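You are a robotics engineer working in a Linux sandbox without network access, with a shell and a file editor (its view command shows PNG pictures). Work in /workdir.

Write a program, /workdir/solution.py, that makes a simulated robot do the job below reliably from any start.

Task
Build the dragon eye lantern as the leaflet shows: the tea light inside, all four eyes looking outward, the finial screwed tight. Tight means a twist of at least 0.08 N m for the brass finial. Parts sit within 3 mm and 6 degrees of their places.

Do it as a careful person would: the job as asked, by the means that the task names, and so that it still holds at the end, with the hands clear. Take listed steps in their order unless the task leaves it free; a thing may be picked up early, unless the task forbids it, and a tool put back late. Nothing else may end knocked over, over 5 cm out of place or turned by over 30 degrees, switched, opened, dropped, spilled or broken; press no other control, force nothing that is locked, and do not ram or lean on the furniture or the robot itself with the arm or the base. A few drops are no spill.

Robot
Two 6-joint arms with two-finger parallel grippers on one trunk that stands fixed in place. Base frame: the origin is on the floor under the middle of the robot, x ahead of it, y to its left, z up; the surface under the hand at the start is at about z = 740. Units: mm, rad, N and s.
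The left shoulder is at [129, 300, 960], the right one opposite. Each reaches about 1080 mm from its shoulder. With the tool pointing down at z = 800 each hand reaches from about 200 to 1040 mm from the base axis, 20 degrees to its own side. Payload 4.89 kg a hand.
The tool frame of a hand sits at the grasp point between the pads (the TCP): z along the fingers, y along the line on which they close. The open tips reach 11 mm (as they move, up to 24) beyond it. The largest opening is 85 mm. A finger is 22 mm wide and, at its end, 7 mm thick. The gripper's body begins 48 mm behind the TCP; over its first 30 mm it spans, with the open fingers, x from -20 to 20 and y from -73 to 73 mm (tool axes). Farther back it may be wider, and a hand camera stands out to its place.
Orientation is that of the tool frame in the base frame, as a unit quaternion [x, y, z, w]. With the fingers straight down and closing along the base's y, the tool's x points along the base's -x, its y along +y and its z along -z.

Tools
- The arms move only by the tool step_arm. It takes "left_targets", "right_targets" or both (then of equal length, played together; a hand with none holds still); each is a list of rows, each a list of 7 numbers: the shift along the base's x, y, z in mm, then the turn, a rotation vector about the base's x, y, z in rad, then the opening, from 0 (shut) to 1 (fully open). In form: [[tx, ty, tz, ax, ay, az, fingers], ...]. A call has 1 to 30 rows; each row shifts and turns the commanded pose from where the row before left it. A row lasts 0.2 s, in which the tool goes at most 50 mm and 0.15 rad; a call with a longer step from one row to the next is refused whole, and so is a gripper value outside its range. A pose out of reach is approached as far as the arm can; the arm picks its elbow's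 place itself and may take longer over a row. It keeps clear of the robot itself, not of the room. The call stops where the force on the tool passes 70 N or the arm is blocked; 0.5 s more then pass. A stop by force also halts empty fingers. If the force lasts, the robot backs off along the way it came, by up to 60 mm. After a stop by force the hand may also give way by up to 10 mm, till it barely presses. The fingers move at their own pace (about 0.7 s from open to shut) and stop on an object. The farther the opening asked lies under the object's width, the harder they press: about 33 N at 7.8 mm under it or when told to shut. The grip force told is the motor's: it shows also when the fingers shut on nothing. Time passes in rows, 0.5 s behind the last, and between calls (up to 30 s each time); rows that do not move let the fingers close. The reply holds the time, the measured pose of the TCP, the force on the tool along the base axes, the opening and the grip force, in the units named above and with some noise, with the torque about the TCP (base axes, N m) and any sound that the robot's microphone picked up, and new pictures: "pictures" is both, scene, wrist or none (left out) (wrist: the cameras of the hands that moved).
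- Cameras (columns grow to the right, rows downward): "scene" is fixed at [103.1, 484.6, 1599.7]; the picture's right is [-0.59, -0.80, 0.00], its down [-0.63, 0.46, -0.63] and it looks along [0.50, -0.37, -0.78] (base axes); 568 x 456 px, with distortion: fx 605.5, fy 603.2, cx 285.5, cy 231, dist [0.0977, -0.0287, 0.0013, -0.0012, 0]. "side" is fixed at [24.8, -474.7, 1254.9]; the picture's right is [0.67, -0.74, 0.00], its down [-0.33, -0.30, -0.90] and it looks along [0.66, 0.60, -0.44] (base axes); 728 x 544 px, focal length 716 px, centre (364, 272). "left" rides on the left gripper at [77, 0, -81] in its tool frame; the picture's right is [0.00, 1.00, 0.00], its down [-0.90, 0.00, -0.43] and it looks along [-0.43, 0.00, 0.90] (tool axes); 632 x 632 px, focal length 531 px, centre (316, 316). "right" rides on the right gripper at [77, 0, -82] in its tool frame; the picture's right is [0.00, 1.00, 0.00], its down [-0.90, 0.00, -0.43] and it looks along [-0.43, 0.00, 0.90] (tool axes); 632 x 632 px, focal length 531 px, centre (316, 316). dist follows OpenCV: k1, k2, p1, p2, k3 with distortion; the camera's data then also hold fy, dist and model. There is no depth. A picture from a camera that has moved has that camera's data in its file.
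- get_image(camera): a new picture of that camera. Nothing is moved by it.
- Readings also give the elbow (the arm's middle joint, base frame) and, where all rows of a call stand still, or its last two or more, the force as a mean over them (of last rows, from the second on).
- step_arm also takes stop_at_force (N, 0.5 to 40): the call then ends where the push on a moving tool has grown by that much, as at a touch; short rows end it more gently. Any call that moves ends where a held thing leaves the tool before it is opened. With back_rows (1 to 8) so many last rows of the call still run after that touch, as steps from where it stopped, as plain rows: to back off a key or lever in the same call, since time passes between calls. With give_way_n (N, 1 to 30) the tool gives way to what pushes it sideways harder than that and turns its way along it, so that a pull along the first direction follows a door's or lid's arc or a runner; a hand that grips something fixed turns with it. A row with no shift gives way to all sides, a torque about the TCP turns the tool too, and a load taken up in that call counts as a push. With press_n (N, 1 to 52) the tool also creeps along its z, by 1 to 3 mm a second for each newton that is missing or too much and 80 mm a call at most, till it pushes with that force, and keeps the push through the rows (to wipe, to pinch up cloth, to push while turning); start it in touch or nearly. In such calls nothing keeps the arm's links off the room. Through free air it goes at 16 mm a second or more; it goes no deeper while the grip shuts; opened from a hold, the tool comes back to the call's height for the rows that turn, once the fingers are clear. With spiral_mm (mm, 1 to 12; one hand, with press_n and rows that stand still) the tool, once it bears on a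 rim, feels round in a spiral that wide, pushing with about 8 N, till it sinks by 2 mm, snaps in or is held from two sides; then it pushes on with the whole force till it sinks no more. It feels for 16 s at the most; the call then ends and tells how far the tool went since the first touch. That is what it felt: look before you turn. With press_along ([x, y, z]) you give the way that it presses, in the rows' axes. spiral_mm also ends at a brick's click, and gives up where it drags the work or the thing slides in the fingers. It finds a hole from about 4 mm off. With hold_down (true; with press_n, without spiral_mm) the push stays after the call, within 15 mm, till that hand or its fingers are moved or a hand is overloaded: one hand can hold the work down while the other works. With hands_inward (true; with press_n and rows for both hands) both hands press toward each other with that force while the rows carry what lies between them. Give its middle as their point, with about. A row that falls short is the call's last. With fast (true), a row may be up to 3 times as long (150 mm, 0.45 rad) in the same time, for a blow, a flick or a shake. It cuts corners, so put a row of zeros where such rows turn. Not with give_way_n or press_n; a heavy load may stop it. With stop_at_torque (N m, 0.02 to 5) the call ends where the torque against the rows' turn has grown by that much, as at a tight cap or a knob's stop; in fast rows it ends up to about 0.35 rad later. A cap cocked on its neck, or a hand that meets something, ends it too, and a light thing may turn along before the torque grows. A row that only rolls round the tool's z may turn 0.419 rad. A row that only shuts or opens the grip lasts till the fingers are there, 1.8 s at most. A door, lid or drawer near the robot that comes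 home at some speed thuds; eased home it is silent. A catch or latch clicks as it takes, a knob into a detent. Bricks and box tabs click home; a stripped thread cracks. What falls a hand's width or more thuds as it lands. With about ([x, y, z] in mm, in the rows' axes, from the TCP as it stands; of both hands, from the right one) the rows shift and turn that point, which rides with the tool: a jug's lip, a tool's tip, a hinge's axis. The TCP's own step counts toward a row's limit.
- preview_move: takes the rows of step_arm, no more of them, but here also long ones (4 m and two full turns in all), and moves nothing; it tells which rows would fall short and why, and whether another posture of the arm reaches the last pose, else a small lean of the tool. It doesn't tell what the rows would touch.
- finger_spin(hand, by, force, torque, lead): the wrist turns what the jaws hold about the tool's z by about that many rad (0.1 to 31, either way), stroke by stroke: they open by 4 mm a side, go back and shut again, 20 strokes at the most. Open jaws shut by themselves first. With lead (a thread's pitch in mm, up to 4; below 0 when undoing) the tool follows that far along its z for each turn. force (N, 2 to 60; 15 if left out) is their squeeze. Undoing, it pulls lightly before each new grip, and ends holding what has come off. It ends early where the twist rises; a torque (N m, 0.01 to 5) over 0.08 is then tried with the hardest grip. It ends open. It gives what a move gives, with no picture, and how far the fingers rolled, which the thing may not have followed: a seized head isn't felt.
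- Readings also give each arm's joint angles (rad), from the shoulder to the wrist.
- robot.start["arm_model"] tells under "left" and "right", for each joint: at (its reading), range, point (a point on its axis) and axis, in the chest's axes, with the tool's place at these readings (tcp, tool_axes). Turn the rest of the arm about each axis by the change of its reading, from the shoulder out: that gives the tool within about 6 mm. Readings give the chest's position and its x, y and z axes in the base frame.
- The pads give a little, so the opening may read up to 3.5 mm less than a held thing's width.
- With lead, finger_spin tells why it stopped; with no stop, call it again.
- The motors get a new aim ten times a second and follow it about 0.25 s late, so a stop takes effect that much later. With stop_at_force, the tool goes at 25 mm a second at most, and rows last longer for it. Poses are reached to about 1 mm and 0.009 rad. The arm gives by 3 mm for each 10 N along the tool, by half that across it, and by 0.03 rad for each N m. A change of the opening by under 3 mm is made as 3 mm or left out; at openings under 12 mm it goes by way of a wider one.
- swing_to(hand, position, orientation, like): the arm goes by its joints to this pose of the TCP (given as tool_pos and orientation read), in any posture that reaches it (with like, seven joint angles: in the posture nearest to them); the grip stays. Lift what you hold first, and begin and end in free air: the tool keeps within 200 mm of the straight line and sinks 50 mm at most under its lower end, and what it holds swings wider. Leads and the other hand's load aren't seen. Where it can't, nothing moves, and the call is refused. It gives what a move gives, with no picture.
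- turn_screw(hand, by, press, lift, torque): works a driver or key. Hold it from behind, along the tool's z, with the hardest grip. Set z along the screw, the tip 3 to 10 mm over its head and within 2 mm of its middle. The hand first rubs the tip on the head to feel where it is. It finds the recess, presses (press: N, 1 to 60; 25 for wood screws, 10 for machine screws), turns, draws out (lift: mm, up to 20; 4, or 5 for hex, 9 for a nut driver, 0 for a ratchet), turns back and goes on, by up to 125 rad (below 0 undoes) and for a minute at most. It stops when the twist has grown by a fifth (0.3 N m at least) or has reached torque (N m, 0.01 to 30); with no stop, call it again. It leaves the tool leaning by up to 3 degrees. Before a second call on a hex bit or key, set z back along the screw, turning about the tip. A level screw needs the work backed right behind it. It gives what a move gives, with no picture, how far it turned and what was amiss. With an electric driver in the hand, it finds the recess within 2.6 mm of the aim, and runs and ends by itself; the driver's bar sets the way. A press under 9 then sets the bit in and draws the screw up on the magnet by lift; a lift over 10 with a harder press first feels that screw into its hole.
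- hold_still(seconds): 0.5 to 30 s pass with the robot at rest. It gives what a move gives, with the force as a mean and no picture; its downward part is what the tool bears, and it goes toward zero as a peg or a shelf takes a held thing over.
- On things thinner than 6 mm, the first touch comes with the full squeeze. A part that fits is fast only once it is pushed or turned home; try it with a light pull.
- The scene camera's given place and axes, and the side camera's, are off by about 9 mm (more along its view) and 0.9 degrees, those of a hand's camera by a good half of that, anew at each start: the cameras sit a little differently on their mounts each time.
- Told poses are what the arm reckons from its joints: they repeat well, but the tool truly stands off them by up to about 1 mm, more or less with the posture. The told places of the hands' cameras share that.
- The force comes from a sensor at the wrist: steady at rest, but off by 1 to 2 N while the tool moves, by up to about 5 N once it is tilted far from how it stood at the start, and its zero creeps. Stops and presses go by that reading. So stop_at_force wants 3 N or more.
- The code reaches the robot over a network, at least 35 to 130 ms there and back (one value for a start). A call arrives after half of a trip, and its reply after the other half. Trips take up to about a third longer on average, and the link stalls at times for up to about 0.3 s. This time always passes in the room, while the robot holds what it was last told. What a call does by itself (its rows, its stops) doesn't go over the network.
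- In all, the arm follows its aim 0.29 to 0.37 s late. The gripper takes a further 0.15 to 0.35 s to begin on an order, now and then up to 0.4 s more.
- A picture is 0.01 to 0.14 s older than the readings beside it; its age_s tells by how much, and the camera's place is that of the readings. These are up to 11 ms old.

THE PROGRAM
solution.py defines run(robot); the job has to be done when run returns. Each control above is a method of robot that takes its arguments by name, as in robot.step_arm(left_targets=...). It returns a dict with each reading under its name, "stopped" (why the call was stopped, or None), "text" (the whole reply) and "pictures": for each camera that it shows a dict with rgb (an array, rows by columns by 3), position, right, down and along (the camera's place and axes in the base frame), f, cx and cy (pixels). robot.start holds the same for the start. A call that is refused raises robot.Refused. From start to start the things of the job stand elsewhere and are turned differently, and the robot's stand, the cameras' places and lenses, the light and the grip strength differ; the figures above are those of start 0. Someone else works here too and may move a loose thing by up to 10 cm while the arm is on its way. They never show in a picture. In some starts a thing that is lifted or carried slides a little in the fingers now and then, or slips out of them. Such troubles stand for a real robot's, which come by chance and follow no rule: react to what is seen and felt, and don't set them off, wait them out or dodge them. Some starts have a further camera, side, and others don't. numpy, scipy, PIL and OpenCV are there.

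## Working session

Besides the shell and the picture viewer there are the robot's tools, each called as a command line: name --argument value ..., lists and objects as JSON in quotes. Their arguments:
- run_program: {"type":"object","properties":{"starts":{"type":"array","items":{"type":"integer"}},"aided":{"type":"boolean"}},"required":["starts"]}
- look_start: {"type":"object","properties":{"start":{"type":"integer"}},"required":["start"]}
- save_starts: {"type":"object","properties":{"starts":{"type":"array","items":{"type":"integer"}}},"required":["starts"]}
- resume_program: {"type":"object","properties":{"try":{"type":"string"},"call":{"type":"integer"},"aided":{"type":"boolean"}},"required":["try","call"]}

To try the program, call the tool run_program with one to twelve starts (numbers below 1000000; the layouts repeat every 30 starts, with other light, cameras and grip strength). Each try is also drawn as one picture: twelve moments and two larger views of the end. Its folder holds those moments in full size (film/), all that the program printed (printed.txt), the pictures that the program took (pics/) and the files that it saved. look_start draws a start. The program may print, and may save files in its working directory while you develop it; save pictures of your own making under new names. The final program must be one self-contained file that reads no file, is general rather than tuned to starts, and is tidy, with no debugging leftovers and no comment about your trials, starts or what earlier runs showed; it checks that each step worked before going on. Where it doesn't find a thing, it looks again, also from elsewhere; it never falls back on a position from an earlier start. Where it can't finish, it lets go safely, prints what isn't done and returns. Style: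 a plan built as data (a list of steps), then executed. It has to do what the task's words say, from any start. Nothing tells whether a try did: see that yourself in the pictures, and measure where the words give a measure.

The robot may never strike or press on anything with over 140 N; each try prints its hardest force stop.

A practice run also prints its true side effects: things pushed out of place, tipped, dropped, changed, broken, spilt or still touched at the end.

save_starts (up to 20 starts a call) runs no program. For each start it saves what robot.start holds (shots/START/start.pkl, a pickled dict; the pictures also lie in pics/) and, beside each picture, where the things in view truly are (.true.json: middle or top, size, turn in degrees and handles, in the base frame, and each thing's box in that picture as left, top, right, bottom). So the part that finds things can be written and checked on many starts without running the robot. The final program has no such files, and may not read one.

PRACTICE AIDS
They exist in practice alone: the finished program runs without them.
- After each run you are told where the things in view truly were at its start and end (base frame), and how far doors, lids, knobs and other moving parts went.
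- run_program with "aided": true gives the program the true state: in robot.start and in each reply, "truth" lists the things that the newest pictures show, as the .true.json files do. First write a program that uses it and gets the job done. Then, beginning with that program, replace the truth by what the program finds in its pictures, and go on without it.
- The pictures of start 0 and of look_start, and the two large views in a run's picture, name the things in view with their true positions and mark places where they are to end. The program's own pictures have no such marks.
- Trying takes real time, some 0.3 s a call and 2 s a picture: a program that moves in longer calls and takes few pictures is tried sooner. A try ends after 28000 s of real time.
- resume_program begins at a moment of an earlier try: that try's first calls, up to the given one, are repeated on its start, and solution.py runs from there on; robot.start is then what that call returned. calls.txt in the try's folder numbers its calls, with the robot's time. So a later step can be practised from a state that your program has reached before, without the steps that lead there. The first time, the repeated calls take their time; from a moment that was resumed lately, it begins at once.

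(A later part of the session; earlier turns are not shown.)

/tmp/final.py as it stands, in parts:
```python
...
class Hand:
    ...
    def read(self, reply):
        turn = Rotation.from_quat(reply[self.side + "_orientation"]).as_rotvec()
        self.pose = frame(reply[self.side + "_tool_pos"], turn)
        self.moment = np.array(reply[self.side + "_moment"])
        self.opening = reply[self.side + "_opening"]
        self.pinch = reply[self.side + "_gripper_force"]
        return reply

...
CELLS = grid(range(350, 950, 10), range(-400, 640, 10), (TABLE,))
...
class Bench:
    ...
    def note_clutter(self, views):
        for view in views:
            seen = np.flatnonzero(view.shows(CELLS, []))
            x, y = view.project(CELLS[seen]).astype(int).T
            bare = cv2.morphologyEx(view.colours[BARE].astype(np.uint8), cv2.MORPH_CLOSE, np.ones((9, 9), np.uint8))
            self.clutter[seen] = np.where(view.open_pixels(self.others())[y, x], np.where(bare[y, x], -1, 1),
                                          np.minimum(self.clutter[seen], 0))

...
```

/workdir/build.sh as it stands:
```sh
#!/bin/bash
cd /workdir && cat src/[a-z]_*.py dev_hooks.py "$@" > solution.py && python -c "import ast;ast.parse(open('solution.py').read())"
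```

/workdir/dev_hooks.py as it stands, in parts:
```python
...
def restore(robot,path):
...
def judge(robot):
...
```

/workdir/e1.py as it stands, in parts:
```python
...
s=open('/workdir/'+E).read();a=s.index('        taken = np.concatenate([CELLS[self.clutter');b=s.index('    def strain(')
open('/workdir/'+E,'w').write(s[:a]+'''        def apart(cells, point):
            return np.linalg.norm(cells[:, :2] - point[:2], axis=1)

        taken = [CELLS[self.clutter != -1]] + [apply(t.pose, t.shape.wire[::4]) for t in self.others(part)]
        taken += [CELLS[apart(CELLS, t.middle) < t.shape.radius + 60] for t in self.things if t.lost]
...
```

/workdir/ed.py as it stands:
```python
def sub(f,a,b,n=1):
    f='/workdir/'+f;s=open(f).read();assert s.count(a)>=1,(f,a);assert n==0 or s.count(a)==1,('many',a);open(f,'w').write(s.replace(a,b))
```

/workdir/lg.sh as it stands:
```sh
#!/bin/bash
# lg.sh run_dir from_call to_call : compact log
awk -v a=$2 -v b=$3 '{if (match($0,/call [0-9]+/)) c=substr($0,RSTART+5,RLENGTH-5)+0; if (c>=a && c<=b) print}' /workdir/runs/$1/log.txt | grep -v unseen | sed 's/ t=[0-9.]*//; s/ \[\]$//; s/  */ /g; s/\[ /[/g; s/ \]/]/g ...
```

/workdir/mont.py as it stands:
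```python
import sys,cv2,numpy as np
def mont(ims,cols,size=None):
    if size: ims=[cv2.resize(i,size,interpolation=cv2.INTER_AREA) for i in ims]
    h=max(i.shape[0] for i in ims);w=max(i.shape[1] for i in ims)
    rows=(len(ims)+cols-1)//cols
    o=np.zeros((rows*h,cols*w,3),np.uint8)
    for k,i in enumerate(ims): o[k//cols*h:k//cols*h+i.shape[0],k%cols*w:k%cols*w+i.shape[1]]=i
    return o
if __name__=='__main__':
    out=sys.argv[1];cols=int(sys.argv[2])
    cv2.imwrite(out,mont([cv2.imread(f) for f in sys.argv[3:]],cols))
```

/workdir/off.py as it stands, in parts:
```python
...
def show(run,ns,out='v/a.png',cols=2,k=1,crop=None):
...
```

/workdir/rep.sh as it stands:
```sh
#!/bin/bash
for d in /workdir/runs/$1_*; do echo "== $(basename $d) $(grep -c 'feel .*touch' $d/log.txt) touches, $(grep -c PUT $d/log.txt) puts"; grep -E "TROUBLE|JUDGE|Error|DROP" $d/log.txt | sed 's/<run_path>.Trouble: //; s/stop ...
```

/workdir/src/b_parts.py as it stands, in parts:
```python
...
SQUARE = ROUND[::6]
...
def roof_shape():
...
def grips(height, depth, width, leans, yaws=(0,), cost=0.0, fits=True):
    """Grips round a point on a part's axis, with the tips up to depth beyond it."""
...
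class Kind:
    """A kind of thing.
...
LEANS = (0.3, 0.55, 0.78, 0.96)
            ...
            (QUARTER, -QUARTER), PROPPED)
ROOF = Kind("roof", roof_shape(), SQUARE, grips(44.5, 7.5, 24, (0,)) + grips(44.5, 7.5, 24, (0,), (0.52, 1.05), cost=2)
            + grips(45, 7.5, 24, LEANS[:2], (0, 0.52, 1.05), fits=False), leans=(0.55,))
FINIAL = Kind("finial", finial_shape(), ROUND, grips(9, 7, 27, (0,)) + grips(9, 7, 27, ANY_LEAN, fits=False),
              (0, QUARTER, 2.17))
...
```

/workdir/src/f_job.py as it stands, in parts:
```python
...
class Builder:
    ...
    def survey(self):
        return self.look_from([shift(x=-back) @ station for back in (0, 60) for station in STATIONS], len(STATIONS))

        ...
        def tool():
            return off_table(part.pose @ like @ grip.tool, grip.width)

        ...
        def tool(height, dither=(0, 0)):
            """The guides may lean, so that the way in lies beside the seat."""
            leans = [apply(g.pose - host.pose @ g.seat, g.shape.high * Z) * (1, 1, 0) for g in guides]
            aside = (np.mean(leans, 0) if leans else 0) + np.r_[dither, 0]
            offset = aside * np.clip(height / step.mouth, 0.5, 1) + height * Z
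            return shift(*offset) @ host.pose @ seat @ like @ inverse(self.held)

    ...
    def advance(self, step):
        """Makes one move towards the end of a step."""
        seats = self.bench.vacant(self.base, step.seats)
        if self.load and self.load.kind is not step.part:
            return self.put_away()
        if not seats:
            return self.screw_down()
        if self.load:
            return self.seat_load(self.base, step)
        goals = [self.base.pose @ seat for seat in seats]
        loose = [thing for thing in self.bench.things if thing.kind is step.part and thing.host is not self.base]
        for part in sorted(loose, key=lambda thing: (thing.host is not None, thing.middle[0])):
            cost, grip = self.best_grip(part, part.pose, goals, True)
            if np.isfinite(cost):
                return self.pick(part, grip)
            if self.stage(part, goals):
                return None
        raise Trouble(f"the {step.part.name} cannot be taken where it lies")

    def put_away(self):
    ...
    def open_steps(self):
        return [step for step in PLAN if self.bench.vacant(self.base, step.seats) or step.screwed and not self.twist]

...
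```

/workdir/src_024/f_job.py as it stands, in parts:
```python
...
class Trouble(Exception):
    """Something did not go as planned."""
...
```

```bash
cd /workdir && cp -r src src_038 && python - <<'E'
from ed import sub
sub('src/b_parts.py','''ROOF = Kind("roof", roof_shape(), SQUARE, grips(44.5, 7.5, 24, (0,)) + grips(44.5, 7.5, 24, (0,), (0.52, 1.05), cost=2)
            + grips(45, 7.5, 24, LEANS[:2], (0, 0.52, 1.05), fits=False), leans=(0.55,))''',
'''ROOF = Kind("roof", roof_shape(), SQUARE, grips(44.5, 7.5, 24, (0,)) + grips(44.5, 7.5, 24, (0,), (0.52, 1.05), cost=2)
            + grips(45, 7.5, 24, LEANS[:1], (0, 0.52, 1.05), cost=3)
            + grips(45, 7.5, 24, LEANS[1:2], (0, 0.52, 1.05), fits=False), leans=(0.55,))''')
sub('src/f_job.py','''                return None
        raise Trouble(f"the {step.part.name} cannot''','''                return None
        self.bench.note_clutter(self.survey())
        raise Trouble(f"the {step.part.name} cannot''')
E
grep -n "PICK roof" -B1 runs/038_start68/log.txt runs/038_start70/log.txt | cut -c1-150
cat > x_res.py <<'E'
def run(robot):
    b=restore(robot,'/workdir/runs/038_start68/s_0242.pkl')
    for g in ROOF.grips: g.fits=g.fits and g.cost>5 and g.tool[0,3]>0
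    for _ in range(2):
        try: b.advance(b.open_steps()[0])
        except Trouble as t: print(t)
    judge(robot)
E
./build.sh x_res.py; cat sim.py | head -40
```

```text
runs/038_start68/log.txt-280-== call 242 t=445.7 cpu=119
runs/038_start68/log.txt:281:PICK roof [ 666.63 -139.8   739.92] rot [ 0.    0.   89.34] grip [ 0.   0.  61.2] rot [0. 0. 0.]
--
runs/038_start70/log.txt-281-== call 242 t=464.9 cpu=121
runs/038_start70/log.txt:282:PICK roof [587.72 -45.16 739.84] rot [ 0.    0.   27.26] grip [ 0.   0.  61.2] rot [0. 0. 0.]
# dev-only: symbolic run of the planner on true layouts (no vision, no physics)
exec(open('off.py').read())
import json
def layout(n):
    T={}
    for f in glob.glob(f'shots/{n}/pics/*.true.json'):
        d=json.load(open(f));d=d if isinstance(d,list) else d.get('things',d)
        for t in d: T[t['name'],*t['centre']]=t
    return list(T.values())
class SimHand(Hand):
    def __init__(h):
        h.side,h.sign,h.shoulder='left',1,np.array([60.,420,960]);h.pose=h.aim=pointing_down((504,520,1075),0);h.grip=85;h.settled=1;h.opening=85;h.pinch=9
        h.mount=load('runs/027_start16',0).hand.mount
    def play(h,steps,**o):
        h.aim=h.pose=functools.reduce(nudged,steps,h.aim);return None
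    def feel(h,legs,force):
        h.aim=h.pose=shift(z=8*(len(legs)>1 and legs[-1][0][2,3]<legs[-2][0][2,3]-6)+10.9*(legs[0][1]==1.0))@legs[-1][0];return 'touch' if len(legs)>1 or legs[0][1]<2 else None
class Sim(Builder):
    def __init__(s,n,wall=606):
        s.hand,s.bench=SimHand(),Bench();s.leaflet,s.base=s.bench.add(LEAFLET),s.bench.add(BASE)
        for kind in PANE_HOLDER,POST_HOLDER,ROOF,LIGHT,FINIAL: s.bench.add(kind)
        s.load=s.held=s.width=None;s.oriented,s.twist=True,None;s.bench.wall=wall;s.notes=[]
        s.bench.clutter[:]=-1;s.bench.clutter[CELLS[:,1]<-260]=1;L=layout(n)
        for t in L:
            k=NAMES.get(t['name'])
            if k and k not in (POST,PANE):
                th=next(x for x in s.bench.things if x.kind is k);s.bench.move(th,at_height(true_pose(t),TABLE));th.lost=False
        s.missing=[t.kind.name for t in s.bench.things if t.lost]
        for t in [t for t in s.bench.things if t.lost]: s.bench.things.remove(t)
    def holding(s): return s.load is not None
    def look(s):
        if s.load: s.load.pose=s.hand.pose@s.held
        class V:
            def eye_votes(v,p): return 0
        return V()
    def sight(s,*a): pass
    def sight_load(s,v): pass
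    def screw_down(s): s.twist=.17
    def stage(s,part,goals): s.notes.append('stage '+part.kind.name);return super().stage(part,goals)
    def pick(s,part,grip):
```

resume_program --try "038_start68" --call 242 --aided true

```text
start 68: the program ran to its end; ended at 497 s after 31 calls; force stops 0; side effects: none; picture: runs/042_start68/film.png
truly, at the start (base frame, mm): lantern base middle [680.0, 147.0, 754.0], turned -73.0 degrees; electric tea light middle [518.0, 54.0, 761.0], turned -107.0 degrees; grooved post middle [589.0, 25.0, 802.0], turned -89.0 degrees; eye pane middle [502.0, 393.0, 793.0], turned -90.0 degrees; grooved post middle [637.0, 25.0, 802.0], turned -89.0 degrees; eye pane middle [552.0, 394.0, 793.0], turned -90.0 degrees; grooved post middle [685.0, 25.0, 802.0], turned -89.0 degrees; eye pane middle [602.0, 394.0, 793.0], turned -90.0 degrees; grooved post middle [733.0, 26.0, 802.0], turned -89.0 degrees; eye pane middle [652.0, 394.0, 793.0], turned -90.0 degrees; lantern roof middle [667.0, -139.0, 772.0], turned 180.0 degrees; brass finial middle [816.0, 274.0, 755.0], turned 110.0 degrees; post holder middle [661.0, 25.0, 753.0], turned -89.0 degrees; pane holder middle [583.0, 394.0, 753.0], turned -90.0 degrees; nylon bush middle [578.0, -306.0, 761.0], turned -90.0 degrees; spacer pillar middle [630.0, -315.0, 776.0], turned -90.0 degrees
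truly, at the end (base frame, mm): lantern base middle [680.0, 147.0, 754.0], turned -73.0 degrees; grooved post middle [708.0, 199.0, 802.0], turned -73.0 degrees; grooved post middle [628.0, 175.0, 802.0], turned -73.0 degrees; eye pane middle [694.0, 103.0, 809.0], turned 17.0 degrees; grooved post middle [732.0, 119.0, 802.0], turned -73.0 degrees; eye pane middle [724.0, 160.0, 809.0], turned 107.0 degrees; grooved post middle [652.0, 94.0, 802.0], turned -74.0 degrees; eye pane middle [637.0, 133.0, 809.0], turned -73.0 degrees; lantern roof middle [680.0, 147.0, 876.0], turned -73.0 degrees; brass finial middle [816.0, 274.0, 755.0], turned 110.0 degrees; post holder middle [661.0, 25.0, 753.0], turned -89.0 degrees; leaflet middle [981.0, 124.0, 873.0], turned -87.0 degrees; pane holder middle [583.0, 394.0, 753.0], turned -90.0 degrees; thick washer middle [578.0, -444.0, 759.0], turned -90.0 degrees; thick washer middle [578.0, -398.0, 759.0], turned -90.0 degrees; bridge bar middle [525.0, -620.0, 744.0], turned -88.0 degrees
```

```bash
cd /workdir && ./lg.sh 042_start68 242 275 150; grep JUDGE runs/042_start68/log.txt; sed -n 40,80p sim.py
```

```text
== call 243 cpu=0
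PICK roof [666.63 -139.8 739.92] rot [0. 0. 89.34] grip [5.33 0. 62.22] rot [0. 17.19 0.]
 look 0 call 245 at [666.52 -145.11 894.87] rot [13.48 13.28 -89.98]
 fit roof n344 e0.80 t0.82 c0.99 [-0. -0.25 -0.11] [0. 0. 0.04]
 look 1 call 248 at [667.13 -145.93 840.08] rot [13.49 13.27 -89.99]
 fit roof n424 e0.79 t0.81 c1.00 [0.2 -0.08 0.03] [0. 0. 0.02]
 grip 15.0 call 252 p=[666.8 -145.8 802.1] F=[-0.7 0.8 0.4] M=[-0.16 -0.08 0.] w=23.6 gf=35.6 stop=None
 look 2 call 255 at [667.3 -144.85 930.29] rot [13.46 13.27 -89.99]
 load n457 e0.76 t0.78 c1.00 [-0.06 0.25 -0.19] [-0.01 0.03 0.15] held [-12.8 -0.06 61.41] rot [0.06 -17.2 -0.14]
== call 255 cpu=4
PUT
 look 3 call 257 at [716.97 156.58 922.96] rot [-2.41 17.04 16.04]
 load n458 e0.83 t0.83 c1.00 [-0.08 -0.01 0.07] [-0.03 0.04 -0.] held [-12.71 -0.06 61.38] rot [0.07 -17.15 -0.14]
 fit base n426 e0.80 t0.81 c0.78 [-0.62 0.17 -0.2] [0. 0. -0.13]
 fit post n121 e0.88 t0.83 c0.69 [-0.01 0.06 -0.03] [-0.21 -0.03 -0.32]
 fit post n118 e0.82 t0.77 c0.60 [0.05 0.17 -0.03] [-0.19 -0.1 0.13]
 look 4 call 260 at [685.87 147.12 923.55] rot [-2.41 17.05 15.99]
 load n458 e0.84 t0.84 c1.00 [0.04 0.01 -0.03] [0.01 -0.01 0.] held [-12.75 -0.06 61.4] rot [0.06 -17.16 -0.14]
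 home [-0.26 -0.17 0.21] [-0.35 -0.14 0.21] [-0.05 -0.1 -0.28]
 feel 7N to 897.8 call 265 p=[685.2 148.2 905.9] F=[-0.4 0.8 1.5] M=[-0.03 -0.04 0.05] w=23.6 gf=35.9 stop=row 16 : touch
 grip 32 call 266 p=[685.2 148.2 905.8] F=[-0.2 0.7 0.7] M=[-0.1 -0.04 0.06] w=31.6 gf=0.1 stop=None
 grip 85.0 call 269 p=[685.3 147.9 945.7] F=[0.2 0.6 -0.2] M=[-0.08 0.04 0.02] w=85.2 gf=0.0 stop=None
 look 5 call 270 at [685.27 147.9 945.74] rot [-2.42 17.05 15.99]
 fit base n555 e0.86 t0.86 c1.00 [-0.36 0.34 -0.29] [0. 0. -0.2]
 fit roof n555 e0.86 t0.87 c1.00 [0. -0. -0.06] [-0.05 0.05 -0.]
JUDGE light 0.5/-0/0, post 0.5/0/0, post 0.5/0/0, post 0.5/0/0, post 0.6/-1/0, pane 1.2/0/0, pane 2.0/0/0, pane 1.7/0/0, pane 1.3/0/1, roof 0.5/0/0, i
JUDGE light 0.5/-0/0, post 0.5/0/0, post 0.5/0/0, post 0.5/0/0, post 0.6/-1/0, pane 1.2/0/0, pane 2.0/0/0, pane 1.7/0/0, pane 1.3/0/1, roof 0.5/0/0, inial 244.1/0/0 cpu=12
    def pick(s,part,grip):
        if grip.cost>0: s.notes.append(f'{part.kind.name}:{grip.cost:.1f}')
        return super().pick(part,grip)
Bench.fit=lambda s,t,v:None
if __name__=='__main__':
    for n in range(int(sys.argv[1]),int(sys.argv[2])):
        t=time.time();b=Sim(n);out=[]
        if len(sys.argv)>3:
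            rng=np.random.default_rng(n+int(sys.argv[3]))
            for th in [x for x in b.bench.things if x.kind in (ROOF,LIGHT,FINIAL)]:
                for _ in range(50):
                    a=rng.uniform(0,6.28);P=shift(100*np.cos(a),100*np.sin(a))@th.pose
                    if P[0,3]>380 and P[1,3]<540 and all(gap(th.shape,P,o.shape,o.pose,5)>=5 for o in b.bench.others(th)): th.pose=P;break
            b.notes.append([(x.kind.name,x.pose[:2,3].round()) for x in b.bench.things if x.kind in (ROOF,LIGHT,FINIAL)])
        import io
        with contextlib.redirect_stdout(io.StringIO()) as f: b.build()
        print(n,b.missing,b.notes,sorted(set(l for l in f.getvalue().split('\n') if l and 'is built' not in l)),f'{time.time()-t:.0f}s',flush=True)
```

```bash
cd /workdir && export OMP_NUM_THREADS=1 && python - <<'E'
from ed import sub
sub('sim.py',"s.bench.clutter[CELLS[:,1]<-260]=1;","s.bench.clutter[CELLS[:,1]<-260]=1;s.bench.clutter[CELLS[:,0]<400]=1;")
sub('sim.py',"Bench.fit=lambda s,t,v:None","Bench.fit=lambda s,t,v:None\nBench.note_clutter=lambda s,v:None")
E
(timeout 560 python sim.py 0 15 1 > s1.txt 2>&1 &  timeout 560 python sim.py 15 30 1 > s2.txt 2>&1; wait); cat s1.txt s2.txt | sed 's/array//g; s/  */ /g' | cut -c1-230
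```

```text
0 [] [[('roof', ([ 702., -178.])), ('tea light', ([529., -78.])), ('finial', ([473., 303.]))]] [] 2s
1 ['leaflet'] [[('roof', ([ 642., -265.])), ('tea light', ([ 428., -120.])), ('finial', ([705., 40.]))], 'roof:5.4'] [] 1s
2 [] [[('roof', ([ 636., -121.])), ('tea light', ([471., 202.])), ('finial', ([780., 198.]))]] [] 1s
3 ['leaflet'] [[('roof', ([ 703., -182.])), ('tea light', ([873., 40.])), ('finial', ([771., 525.]))], 'stage tea light', 'tea light:2.4', 'stage finial', 'finial:4.4'] [] 3s
4 ['leaflet'] [[('roof', ([ 694., -236.])), ('tea light', ([ 560., -225.])), ('finial', ([380., 460.]))], 'roof:5.4'] [] 1s
5 [] [[('roof', ([ 552., -189.])), ('tea light', ([626., 152.])), ('finial', ([383., 110.]))]] [] 1s
6 [] [[('roof', ([ 701., -229.])), ('tea light', ([ 498., -293.])), ('finial', ([514., 535.]))], 'roof:5.4', 'stage finial', 'finial:4.4'] [] 2s
7 ['leaflet'] [[('roof', ([ 738., -242.])), ('tea light', ([656., 5.])), ('finial', ([528., 60.]))], 'roof:5.4'] [] 1s
8 ['leaflet'] [[('roof', ([ 735., -212.])), ('tea light', ([495., 151.])), ('finial', ([833., 175.]))], 'roof:5.4'] [] 1s
9 ['leaflet'] [[('roof', ([ 804., -172.])), ('tea light', ([499., -88.])), ('finial', ([697., 336.]))], 'roof:5.4'] [] 1s
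10 [] [[('roof', ([488., -45.])), ('tea light', ([501., 163.])), ('finial', ([559., 493.]))], 'stage finial', 'finial:2.4'] [] 2s
11 ['leaflet'] [[('roof', ([ 723., -135.])), ('tea light', ([555., -29.])), ('finial', ([844., 287.]))]] [] 1s
12 ['leaflet'] [[('roof', ([ 850., -267.])), ('tea light', ([ 645., -134.])), ('finial', ([868., 246.]))], 'stage roof', 'stage roof', 'stage roof', 'stage roof', 'stage roof', 'stage roof', 'stage roof', 'stage roof'] ['Not done:
13 [] [[('roof', ([ 858., -254.])), ('tea light', ([508., -90.])), ('finial', ([683., 101.]))], 'stage roof', 'stage roof', 'stage roof', 'stage roof', 'stage roof', 'stage roof', 'stage roof', 'stage roof'] ['Not done: roof, fini
14 ['leaflet'] [[('roof', ([ 488., -203.])), ('tea light', ([543., 133.])), ('finial', ([405., 381.]))], 'pane:2.4'] [] 1s
15 ['leaflet'] [[('roof', ([ 573., -236.])), ('tea light', ([ 552., -102.])), ('finial', ([405., 330.]))], 'tea light:3.0'] [] 1s
16 ['leaflet'] [[('roof', ([ 572., -261.])), ('tea light', ([392., -62.])), ('finial', ([439., 216.]))]] [] 1s
17 [] [[('roof', ([ 552., -169.])), ('tea light', ([723., -58.])), ('finial', ([853., 331.]))], 'stage finial', 'finial:2.4'] [] 2s
18 [] [[('roof', ([ 491., -274.])), ('tea light', ([395., 49.])), ('finial', ([615., 305.]))]] [] 2s
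19 ['leaflet'] [[('roof', ([ 620., -130.])), ('tea light', ([903., 23.])), ('finial', ([769., 377.]))], 'stage tea light', 'tea light:2.4'] [] 2s
20 ['leaflet'] [[('roof', ([ 489., -112.])), ('tea light', ([ 544., -291.])), ('finial', ([520., 184.]))]] [] 1s
21 [] [[('roof', ([ 425., -151.])), ('tea light', ([440., 234.])), ('finial', ([429., 383.]))]] [] 1s
22 ['leaflet'] [[('roof', ([ 603., -276.])), ('tea light', ([ 451., -101.])), ('finial', ([843., 243.]))]] [] 1s
23 ['leaflet'] [[('roof', ([ 785., -103.])), ('tea light', ([676., -29.])), ('finial', ([525., 302.]))], 'roof:5.4'] [] 1s
24 [] [[('roof', ([ 501., -138.])), ('tea light', ([ 843., -130.])), ('finial', ([593., 306.]))], 'stage tea light', 'tea light:2.4', 'tea light:3.0'] [] 2s
25 [] [[('roof', ([689., -27.])), ('tea light', ([ 613., -121.])), ('finial', ([447., 148.]))]] [] 1s
26 ['leaflet'] [[('roof', ([ 414., -331.])), ('tea light', ([395., 58.])), ('finial', ([595., 522.]))], 'stage finial', 'finial:2.4'] [] 2s
27 [] [[('roof', ([ 788., -214.])), ('tea light', ([ 504., -168.])), ('finial', ([605., 64.]))], 'roof:5.4'] [] 1s
28 [] [[('roof', ([ 604., -169.])), ('tea light', ([534., 39.])), ('finial', ([511., 110.]))]] [] 1s
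29 ['leaflet'] [[('roof', ([777., 1.])), ('tea light', ([487., 207.])), ('finial', ([437., 467.]))]] [] 1s
```

```bash
cd /workdir && cat x_move.py x_drop.py; ./rep.sh 034 3 | cut -c1-170
```

```text
# dev-only: falsifies the belief about a thing's place, as if it had been moved while the arm is on its way
_rng=[None];_todo={}
_adv=Builder.advance
def _adv_move(s,step):
    if _rng[0] is None:
        r=_rng[0]=np.random.default_rng(int(abs(s.base.pose[0,3]*7+s.base.pose[1,3]*13)//20)+MOVE_SEED)
        _todo.update({('base',int(r.integers(0,5))):1,('base',int(r.integers(5,11))):1,('pick',int(r.integers(1,5))):1,('pick',int(r.integers(5,9))):1,('pick',9):1})
    r=_rng[0];n=len(s.bench.riders(s.base));key=('base' if s.load else 'pick',n)
    if _todo.pop(key,None):
        th=s.base if s.load else s.bench.first({POST:POST_HOLDER,PANE:PANE_HOLDER}.get(step.part,step.part))
        for _ in range(200):
            a=r.uniform(0,6.28);d=r.choice([12,25,50,75,100]);P=shift(d*np.cos(a),d*np.sin(a))@th.pose@spin(r.uniform(-.3,.3))
            if P[0,3]>400 and all(gap(th.shape,P,o.shape,o.pose,5)>=5 for o in s.bench.others(th,s.load,*s.bench.riders(th))):
                log(f'DROP (moved) {th.kind.name} n={n} by {_d(th.pose,P)}');s.bench.move(th,P);break
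    return _adv(s,step)
Builder.advance=_adv_move
MOVE_SEED=1

# dev-only: lets parts fall at random moments of the carry
_rng=[None];_todo={}
_put=Builder.put
def _put_drop(s,host,step):
    if _rng[0] is None:
        _rng[0]=np.random.default_rng(int(abs(s.base.pose[0,3]*7+s.base.pose[1,3]*13)//20)+DROP_SEED)
        for k,n in ((LIGHT,1),(POST,4),(PANE,4),(ROOF,1),(FINIAL,1)): _todo[k]=int(_rng[0].integers(n)) if _rng[0].random()<DROP_P else -1
    k=s.load.kind;_todo[k]-=1
    if _todo[k]==-1:
        f=_rng[0].random();f=max(0,2*f-1)**2*DROP_FAR
        goal=s.hand.aim.copy();goal[:2,3]+=f*(host.pose[:2,3]-goal[:2,3])
        s.travel(goal);g=s.hand.grip
        log(f'DROP {k.name} at {f:.2f} {pp(s.hand.pose@s.held)}');print(f'(test drop of the {k.name})')
        s.hand.set_grip(min(s.width+10,85));s.hand.play([STILL]*3);s.hand.set_grip(g);s.hand.play([STILL]*3)
        s.check('drop')
    return _put(s,host,step)
Builder.put=_put_drop
DROP_SEED=1;DROP_P=0.7;DROP_FAR=0.6
== 034_start48 10 touches, 11 puts
      1 DROP (moved) base n=1 by [-37.14 -33.48   0.  ] [ 0.    0.   14.88]
      1 TROUBLE the base is not where it should be n890 e0.28 t0.28 c0.28 BAD
      1 DROP (moved) post holder n=3 by [-11.93  -1.25   0.  ] [0.   0.   9.29]
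== 034_start49 12 touches, 13 puts
      1 DROP (moved) base n=0 by [-74.67  -7.02   0.  ] [ 0.    0.   14.74]
      1 TROUBLE the base is not where it should be n839 e0.20 t0.20 c0.36 BAD
      1 DROP (moved) post holder n=1 by [-1.27 11.93  0.  ] [ 0.    0.   14.22]
== 034_start50 13 touches, 13 puts
      1 DROP (moved) base n=0 by [-1.66 24.94  0.  ] [0.   0.   5.94]
      1 TROUBLE the base is not where it should be n820 e0.27 t0.26 c0.75 BAD
      1 DROP (moved) post holder n=1 by [ 1.34 11.92  0.  ] [ 0.    0.   -5.39]
== 034_start51 13 touches, 13 puts
      1 DROP (moved) base n=1 by [ 8.88 23.37  0.  ] [ 0.    0.   -1.68]
      1 TROUBLE the base is not where it should be n904 e0.26 t0.27 c0.29 BAD
      1 DROP (moved) post holder n=2 by [11.25  4.18  0.  ] [0.   0.   1.59]
== 034_start52 11 touches, 15 puts
      1 DROP (moved) base n=2 by [-19.79 -45.92   0.  ] [ 0.    0.   12.04]
      1 TROUBLE the base is not where it should be n634 e0.17 t0.17 c0.22 BAD
      1 DROP (moved) post holder n=4 by [23.54  8.4   0.  ] [ 0.    0.   -5.68]
== 034_start53 10 touches, 11 puts
      1 DROP (moved) post holder n=3 by [-96.01  27.97   0.  ] [0.   0.   4.88]
      1 TROUBLE the post holder is not where it should be n689 e0.25 t0.24 c0.30 BAD
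      1 DROP (moved) base n=4 by [-92.67 -37.58   0.  ] [  0.     0.   -11.14]
```

```bash
cd /workdir && ./build.sh x_move.py
```

```text
(no output)
```

run_program --starts '[78,79,80,81,82,83]' --aided true

```text
start 78: the program ran to its end; ended at 962 s after 486 calls; force stops 0; side effects: none; picture: runs/043_start78/film.png
truly, at the start (base frame, mm): lantern base middle [585.0, 152.0, 754.0], turned 157.0 degrees; electric tea light middle [415.0, 147.0, 761.0], turned 169.0 degrees; grooved post middle [423.0, -41.0, 802.0], turned -66.0 degrees; eye pane middle [393.0, 296.0, 793.0], turned -88.0 degrees; grooved post middle [467.0, -22.0, 802.0], turned -66.0 degrees; eye pane middle [443.0, 298.0, 793.0], turned -88.0 degrees; grooved post middle [511.0, -2.0, 802.0], turned -66.0 degrees; eye pane middle [493.0, 300.0, 793.0], turned -88.0 degrees; grooved post middle [555.0, 17.0, 802.0], turned -66.0 degrees; eye pane middle [543.0, 302.0, 793.0], turned -88.0 degrees; lantern roof middle [402.0, -229.0, 772.0], turned -166.0 degrees; brass finial middle [596.0, 403.0, 755.0], turned -127.0 degrees; post holder middle [489.0, -12.0, 753.0], turned -66.0 degrees; pane holder middle [473.0, 299.0, 753.0], turned -88.0 degrees; leaflet middle [823.0, 128.0, 873.0], turned -77.0 degrees; spacer pillar middle [480.0, -365.0, 776.0], turned -90.0 degrees
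truly, at the end (base frame, mm): lantern base middle [586.0, 152.0, 754.0], turned 156.0 degrees; grooved post middle [641.0, 174.0, 802.0], turned -114.0 degrees; eye pane middle [567.0, 110.0, 809.0], turned -23.0 degrees; grooved post middle [530.0, 130.0, 802.0], turned -114.0 degrees; grooved post middle [607.0, 97.0, 802.0], turned -114.0 degrees; eye pane middle [627.0, 133.0, 809.0], turned 66.0 degrees; lantern roof middle [586.0, 152.0, 876.0], turned -114.0 degrees; brass finial middle [586.0, 152.0, 914.0], turned -173.0 degrees; leaflet middle [823.0, 128.0, 873.0], turned -77.0 degrees; thick washer middle [428.0, -494.0, 759.0], turned -90.0 degrees; centring pin middle [480.0, -485.0, 768.0], turned -90.0 degrees; thick washer middle [428.0, -448.0, 759.0], turned -90.0 degrees; spacer pillar middle [480.0, -425.0, 776.0], turned -90.0 degrees; pane holder middle [473.0, 299.0, 753.0], turned -88.0 degrees; nylon bush middle [428.0, -402.0, 761.0], turned -90.0 degrees; post holder middle [489.0, -12.0, 753.0], turned -66.0 degrees
Trouble: the base is not where it should be.
The lantern is built; the finial took a twist of 0.20 N m.

start 79: the program ran to its end; ended at 1148 s after 572 calls; force stops 0; side effects: none; picture: runs/043_start79/film.png
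truly, at the start (base frame, mm): lantern base middle [758.0, 149.0, 754.0], turned 63.0 degrees; electric tea light middle [831.0, -46.0, 761.0], turned 58.0 degrees; grooved post middle [613.0, 21.0, 802.0], turned -105.0 degrees; eye pane middle [565.0, 304.0, 793.0], turned -69.0 degrees; grooved post middle [659.0, 8.0, 802.0], turned -105.0 degrees; eye pane middle [612.0, 322.0, 793.0], turned -69.0 degrees; grooved post middle [705.0, -5.0, 802.0], turned -105.0 degrees; eye pane middle [658.0, 340.0, 793.0], turned -69.0 degrees; grooved post middle [752.0, -18.0, 802.0], turned -105.0 degrees; eye pane middle [705.0, 358.0, 793.0], turned -69.0 degrees; lantern roof middle [639.0, -228.0, 772.0], turned -168.0 degrees; brass finial middle [853.0, 322.0, 755.0], turned 171.0 degrees; post holder middle [682.0, 1.0, 753.0], turned -105.0 degrees; pane holder middle [640.0, 333.0, 753.0], turned -69.0 degrees; nylon bush middle [628.0, -356.0, 761.0], turned -90.0 degrees; spacer pillar middle [680.0, -365.0, 776.0], turned -90.0 degrees
truly, at the end (base frame, mm): lantern base middle [758.0, 149.0, 754.0], turned 62.0 degrees; grooved post middle [776.0, 92.0, 802.0], turned -118.0 degrees; eye pane middle [737.0, 109.0, 809.0], turned -28.0 degrees; grooved post middle [701.0, 131.0, 802.0], turned -118.0 degrees; grooved post middle [815.0, 167.0, 802.0], turned -118.0 degrees; eye pane middle [798.0, 127.0, 809.0], turned 62.0 degrees; lantern roof middle [758.0, 149.0, 877.0], turned -118.0 degrees; brass finial middle [758.0, 149.0, 914.0], turned 32.0 degrees; post holder middle [682.0, 1.0, 753.0], turned -105.0 degrees; pane holder middle [640.0, 333.0, 753.0], turned -69.0 degrees; leaflet middle [1029.0, 11.0, 873.0], turned -78.0 degrees; thick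 washer middle [628.0, -494.0, 759.0], turned -90.0 degrees; thick washer middle [628.0, -448.0, 759.0], turned -90.0 degrees; nylon bush middle [628.0, -402.0, 761.0], turned -90.0 degrees
Trouble: the pane holder is not where it should be.
Trouble: the roof is not where it should be.
Trouble: the finial slipped out of the fingers.
Trouble: the base is not where it should be.
The lantern is built; the finial took a twist of 0.17 N m.

start 80: the program ran to its end; ended at 567 s after 292 calls; force stops 0; side effects: none; picture: runs/043_start80/film.png
truly, at the start (base frame, mm): lantern base middle [718.0, 175.0, 754.0], turned -86.0 degrees; electric tea light middle [569.0, -194.0, 761.0], turned 12.0 degrees; grooved post middle [503.0, 62.0, 802.0], turned -94.0 degrees; eye pane middle [600.0, 341.0, 793.0], turned -96.0 degrees; grooved post middle [551.0, 59.0, 802.0], turned -94.0 degrees; eye pane middle [649.0, 336.0, 793.0], turned -96.0 degrees; grooved post middle [599.0, 55.0, 802.0], turned -94.0 degrees; eye pane middle [699.0, 331.0, 793.0], turned -96.0 degrees; grooved post middle [647.0, 52.0, 802.0], turned -94.0 degrees; eye pane middle [749.0, 326.0, 793.0], turned -96.0 degrees; lantern roof middle [568.0, -50.0, 772.0], turned -5.0 degrees; brass finial middle [609.0, 138.0, 755.0], turned -117.0 degrees; post holder middle [575.0, 57.0, 753.0], turned -94.0 degrees; pane holder middle [680.0, 333.0, 753.0], turned -96.0 degrees; leaflet middle [942.0, 204.0, 873.0], turned -102.0 degrees
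truly, at the end (base frame, mm): lantern base middle [718.0, 175.0, 754.0], turned -86.0 degrees; grooved post middle [674.0, 215.0, 802.0], turned -86.0 degrees; eye pane middle [721.0, 130.0, 809.0], turned 3.0 degrees; grooved post middle [763.0, 136.0, 802.0], turned -86.0 degrees; eye pane middle [764.0, 178.0, 809.0], turned 94.0 degrees; grooved post middle [679.0, 131.0, 802.0], turned -86.0 degrees; eye pane middle [673.0, 173.0, 809.0], turned -86.0 degrees; lantern roof middle [731.0, 171.0, 883.0], turned -5.0 degrees; brass finial middle [609.0, 138.0, 755.0], turned -117.0 degrees; leaflet middle [942.0, 204.0, 873.0], turned -102.0 degrees; pane holder middle [679.0, 333.0, 753.0], turned -96.0 degrees; post holder middle [575.0, 57.0, 753.0], turned -94.0 degrees; thick washer middle [578.0, -494.0, 759.0], turned -90.0 degrees; thick washer middle [578.0, -448.0, 759.0], turned -90.0 degrees; nylon bush middle [578.0, -402.0, 761.0], turned -90.0 degrees; nylon bush middle [578.0, -356.0, 761.0], turned -90.0 degrees
Trouble: the pane holder is not where it should be.
Trouble: the base is not where it should be.
Trouble: there is no place to set the roof down.
Trouble: there is no place to set the roof down.
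Trouble: there is no place to set the roof down.
Trouble: there is no place to set the roof down.
Trouble: there is no place to set the roof down.
Trouble: there is no place to set the roof down.
Trouble: there is no place to set the roof down.
Not done: roof, finial

start 81: the program ran to its end; ended at 432 s after 188 calls; force stops 0; side effects: none; picture: runs/043_start81/film.png
truly, at the start (base frame, mm): lantern base middle [543.0, 145.0, 754.0], turned 179.0 degrees; electric tea light middle [419.0, 136.0, 761.0], turned -47.0 degrees; grooved post middle [425.0, 43.0, 802.0], turned -90.0 degrees; eye pane middle [501.0, 296.0, 793.0], turned -68.0 degrees; grooved post middle [473.0, 43.0, 802.0], turned -90.0 degrees; eye pane middle [547.0, 315.0, 793.0], turned -68.0 degrees; grooved post middle [521.0, 43.0, 802.0], turned -90.0 degrees; eye pane middle [593.0, 334.0, 793.0], turned -68.0 degrees; grooved post middle [569.0, 43.0, 802.0], turned -90.0 degrees; eye pane middle [639.0, 353.0, 793.0], turned -68.0 degrees; lantern roof middle [482.0, -69.0, 772.0], turned 19.0 degrees; brass finial middle [400.0, 479.0, 755.0], turned 136.0 degrees; post holder middle [497.0, 43.0, 753.0], turned -90.0 degrees; leaflet middle [885.0, 52.0, 873.0], turned -81.0 degrees; pane holder middle [575.0, 327.0, 753.0], turned -68.0 degrees; spacer pillar middle [530.0, -315.0, 776.0], turned -90.0 degrees
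truly, at the end (base frame, mm): lantern base middle [543.0, 145.0, 754.0], turned 179.0 degrees; electric tea light middle [419.0, 136.0, 761.0], turned -47.0 degrees; grooved post middle [425.0, 43.0, 802.0], turned -90.0 degrees; eye pane middle [501.0, 296.0, 793.0], turned -68.0 degrees; grooved post middle [473.0, 43.0, 802.0], turned -90.0 degrees; eye pane middle [547.0, 315.0, 793.0], turned -68.0 degrees; grooved post middle [521.0, 43.0, 802.0], turned -90.0 degrees; eye pane middle [593.0, 334.0, 793.0], turned -68.0 degrees; grooved post middle [569.0, 43.0, 802.0], turned -90.0 degrees; eye pane middle [639.0, 353.0, 793.0], turned -68.0 degrees; lantern roof middle [482.0, -69.0, 772.0], turned 19.0 degrees; brass finial middle [400.0, 479.0, 755.0], turned 136.0 degrees; post holder middle [497.0, 43.0, 753.0], turned -90.0 degrees; pane holder middle [575.0, 327.0, 753.0], turned -68.0 degrees; thick washer middle [478.0, -444.0, 759.0], turned -90.0 degrees; leaflet middle [885.0, 52.0, 873.0], turned -81.0 degrees
Trouble: the views of the base do not agree.
Trouble: the views of the base do not agree.
Trouble: the views of the base do not agree.
Trouble: the views of the base do not agree.
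Trouble: the views of the base do not agree.
Trouble: the views of the base do not agree.
Trouble: the views of the base do not agree.
Trouble: the views of the base do not agree.
Not done: tea light, post, pane, roof, finial

start 82: the program ran to its end; ended at 889 s after 437 calls; force stops 0; side effects: none; picture: runs/043_start82/film.png
truly, at the start (base frame, mm): lantern base middle [561.0, 130.0, 754.0], turned -106.0 degrees; electric tea light middle [514.0, -23.0, 761.0], turned 128.0 degrees; grooved post middle [593.0, -17.0, 802.0], turned -82.0 degrees; eye pane middle [558.0, 313.0, 793.0], turned -79.0 degrees; grooved post middle [640.0, -11.0, 802.0], turned -82.0 degrees; eye pane middle [607.0, 323.0, 793.0], turned -79.0 degrees; grooved post middle [688.0, -5.0, 802.0], turned -82.0 degrees; eye pane middle [656.0, 332.0, 793.0], turned -79.0 degrees; grooved post middle [735.0, 2.0, 802.0], turned -82.0 degrees; eye pane middle [705.0, 342.0, 793.0], turned -79.0 degrees; lantern roof middle [638.0, -182.0, 772.0], turned 96.0 degrees; brass finial middle [774.0, 171.0, 755.0], turned -61.0 degrees; post holder middle [664.0, -8.0, 753.0], turned -82.0 degrees; spacer pillar middle [580.0, -365.0, 776.0], turned -90.0 degrees; nylon bush middle [528.0, -356.0, 761.0], turned -90.0 degrees; puppet eyeball middle [657.0, -380.0, 767.0], turned -90.0 degrees
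truly, at the end (base frame, mm): lantern base middle [561.0, 130.0, 754.0], turned -107.0 degrees; grooved post middle [614.0, 158.0, 802.0], turned -107.0 degrees; eye pane middle [548.0, 86.0, 809.0], turned -17.0 degrees; grooved post middle [533.0, 182.0, 802.0], turned -107.0 degrees; eye pane middle [575.0, 173.0, 809.0], turned 163.0 degrees; grooved post middle [589.0, 77.0, 802.0], turned -107.0 degrees; grooved post middle [509.0, 102.0, 802.0], turned -107.0 degrees; eye pane middle [605.0, 116.0, 809.0], turned 73.0 degrees; lantern roof middle [562.0, 130.0, 877.0], turned 163.0 degrees; brass finial middle [562.0, 130.0, 914.0], turned -75.0 degrees; post holder middle [664.0, -8.0, 753.0], turned -82.0 degrees; pane holder middle [637.0, 328.0, 753.0], turned -79.0 degrees; thick washer middle [528.0, -494.0, 759.0], turned -90.0 degrees; thick washer middle [528.0, -448.0, 759.0], turned -90.0 degrees; nylon bush middle [528.0, -402.0, 761.0], turned -90.0 degrees; centring pin middle [580.0, -485.0, 768.0], turned -90.0 degrees
Trouble: the roof slipped out of the fingers.
The lantern is built; the finial took a twist of 0.19 N m.

start 83: the program ran to its end; ended at 904 s after 392 calls; force stops 0; side effects: none; picture: runs/043_start83/film.png
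truly, at the start (base frame, mm): lantern base middle [702.0, 233.0, 754.0], turned -82.0 degrees; electric tea light middle [590.0, -81.0, 761.0], turned 156.0 degrees; grooved post middle [507.0, 109.0, 802.0], turned -92.0 degrees; eye pane middle [619.0, 369.0, 793.0], turned -78.0 degrees; grooved post middle [555.0, 107.0, 802.0], turned -92.0 degrees; eye pane middle [668.0, 380.0, 793.0], turned -78.0 degrees; grooved post middle [603.0, 105.0, 802.0], turned -92.0 degrees; eye pane middle [717.0, 390.0, 793.0], turned -78.0 degrees; grooved post middle [651.0, 103.0, 802.0], turned -92.0 degrees; eye pane middle [766.0, 400.0, 793.0], turned -78.0 degrees; lantern roof middle [715.0, -32.0, 772.0], turned 40.0 degrees; brass finial middle [530.0, 402.0, 755.0], turned 2.0 degrees; post holder middle [579.0, 106.0, 753.0], turned -92.0 degrees; nylon bush middle [578.0, -256.0, 761.0], turned -90.0 degrees; spacer pillar middle [630.0, -265.0, 776.0], turned -90.0 degrees; nylon bush middle [578.0, -302.0, 761.0], turned -90.0 degrees
truly, at the end (base frame, mm): lantern base middle [702.0, 233.0, 754.0], turned -82.0 degrees; grooved post middle [738.0, 280.0, 802.0], turned -82.0 degrees; eye pane middle [709.0, 188.0, 809.0], turned 8.0 degrees; grooved post middle [654.0, 268.0, 802.0], turned -82.0 degrees; grooved post middle [749.0, 197.0, 802.0], turned -82.0 degrees; eye pane middle [747.0, 239.0, 809.0], turned 98.0 degrees; grooved post middle [666.0, 185.0, 802.0], turned -82.0 degrees; eye pane middle [657.0, 226.0, 809.0], turned -82.0 degrees; lantern roof middle [702.0, 233.0, 877.0], turned 97.0 degrees; brass finial middle [702.0, 233.0, 914.0], turned -13.0 degrees; leaflet middle [925.0, 125.0, 873.0], turned -89.0 degrees; pane holder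 middle [698.0, 386.0, 753.0], turned -78.0 degrees; post holder middle [579.0, 106.0, 753.0], turned -92.0 degrees; bridge bar middle [525.0, -570.0, 744.0], turned -88.0 degrees; thick washer middle [578.0, -394.0, 759.0], turned -90.0 degrees; thick washer middle [578.0, -348.0, 759.0], turned -90.0 degrees
Trouble: the post holder is not where it should be.
Trouble: the roof is not where it should be.
The lantern is built; the finial took a twist of 0.21 N m.
```

```bash
cd /workdir && export OMP_NUM_THREADS=1 && ./lg.sh 043_start81 0 48 170 | head -40; cat > tmp.py <<'E'
exec(open('off.py').read())
show('runs/043_start81',[0,5,6,7,8,9],cols=3)
E
python tmp.py
```

```text
 look 0 call 3 at [449.61 399.97 1079.71] rot [0.01 0.11 0.07]
 look 1 call 5 at [680.68 399.92 1079.87] rot [0.01 -0.01 -0.34]
 look 2 call 7 at [680.47 129.35 1079.77] rot [-0.08 0.14 0.16]
 look 3 call 9 at [640.12 -110.22 1079.72] rot [-0.06 0.1 -0.29]
 look 4 call 11 at [450.39 -129.96 1079.48] rot [-0.07 0.05 0.22]
 look 5 call 13 at [449.85 129.75 1080.04] rot [0.2 -0.06 0.01]
 candidates leaflet ['1.67 [799. 49. 740.] 0', '0.78 [1026. -116. 740.] 0', '0.73 [983. -147. 740.] 0', '0.68 [472. -232. 740.] 0']
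 candidates base ['1.62 [553. 153. 740.] 0', '1.60 [553. 153. 740.] 0', '1.59 [556. 154. 740.] 0', '1.53 [556. 153. 740.] 0']
 look 6 call 15 at [524.19 152.83 905.67] rot [0.19 -0.09 0.01]
 look 7 call 17 at [565.43 184.76 930.01] rot [-15.02 21.83 67.47]
 look 8 call 19 at [565.44 121.52 930.5] rot [14.94 22.12 -67.62]
 look 9 call 21 at [542.11 127.87 904.9] rot [-0.04 0.12 68.71]
 look 10 call 23 at [541.69 179.32 905.46] rot [-0.02 0.2 -68.63]
TROUBLE the views of the base do not agree 
 look 11 call 26 at [449.74 399.09 1080.14] rot [-0.22 0.01 -0.19]
 look 12 call 28 at [680.32 399.84 1079.9] rot [-0.16 -0.11 -0.06]
 look 13 call 30 at [680.01 129.2 1080.4] rot [0.07 -0.11 -0.04]
 look 14 call 32 at [640.19 -111.07 1080.48] rot [0.13 -0.09 -0.01]
 look 15 call 34 at [449.74 -130.73 1080.22] rot [0.16 -0.27 0.07]
 look 16 call 36 at [449.41 129.06 1080.2] rot [0.19 -0.11 -0.12]
 candidates leaflet ['1.75 [799. 50. 740.] 0', '0.94 [1003. -90. 740.] 0', '0.70 [472. -231. 740.] 0', '0.69 [983. -147. 740.] 0']
 candidates base ['1.57 [554. 153. 740.] 0', '1.55 [556. 154. 740.] 0', '1.52 [551. 153. 740.] 0', '1.47 [554. 154. 740.] 0']
 look 17 call 38 at [525.6 152.77 905.88] rot [0.2 -0.1 -0.13]
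 look 18 call 40 at [566.18 184.98 930.98] rot [-15.31 22.11 67.46]
 look 19 call 42 at [566.69 121.28 931.01] rot [15.12 22.18 -67.28]
 look 20 call 44 at [542.92 127.39 905.86] rot [0.23 -0.04 68.93]
 look 21 call 46 at [542.59 179.03 905.46] rot [-0.12 0.08 -68.83]
TROUBLE the views of the base do not agree 
```

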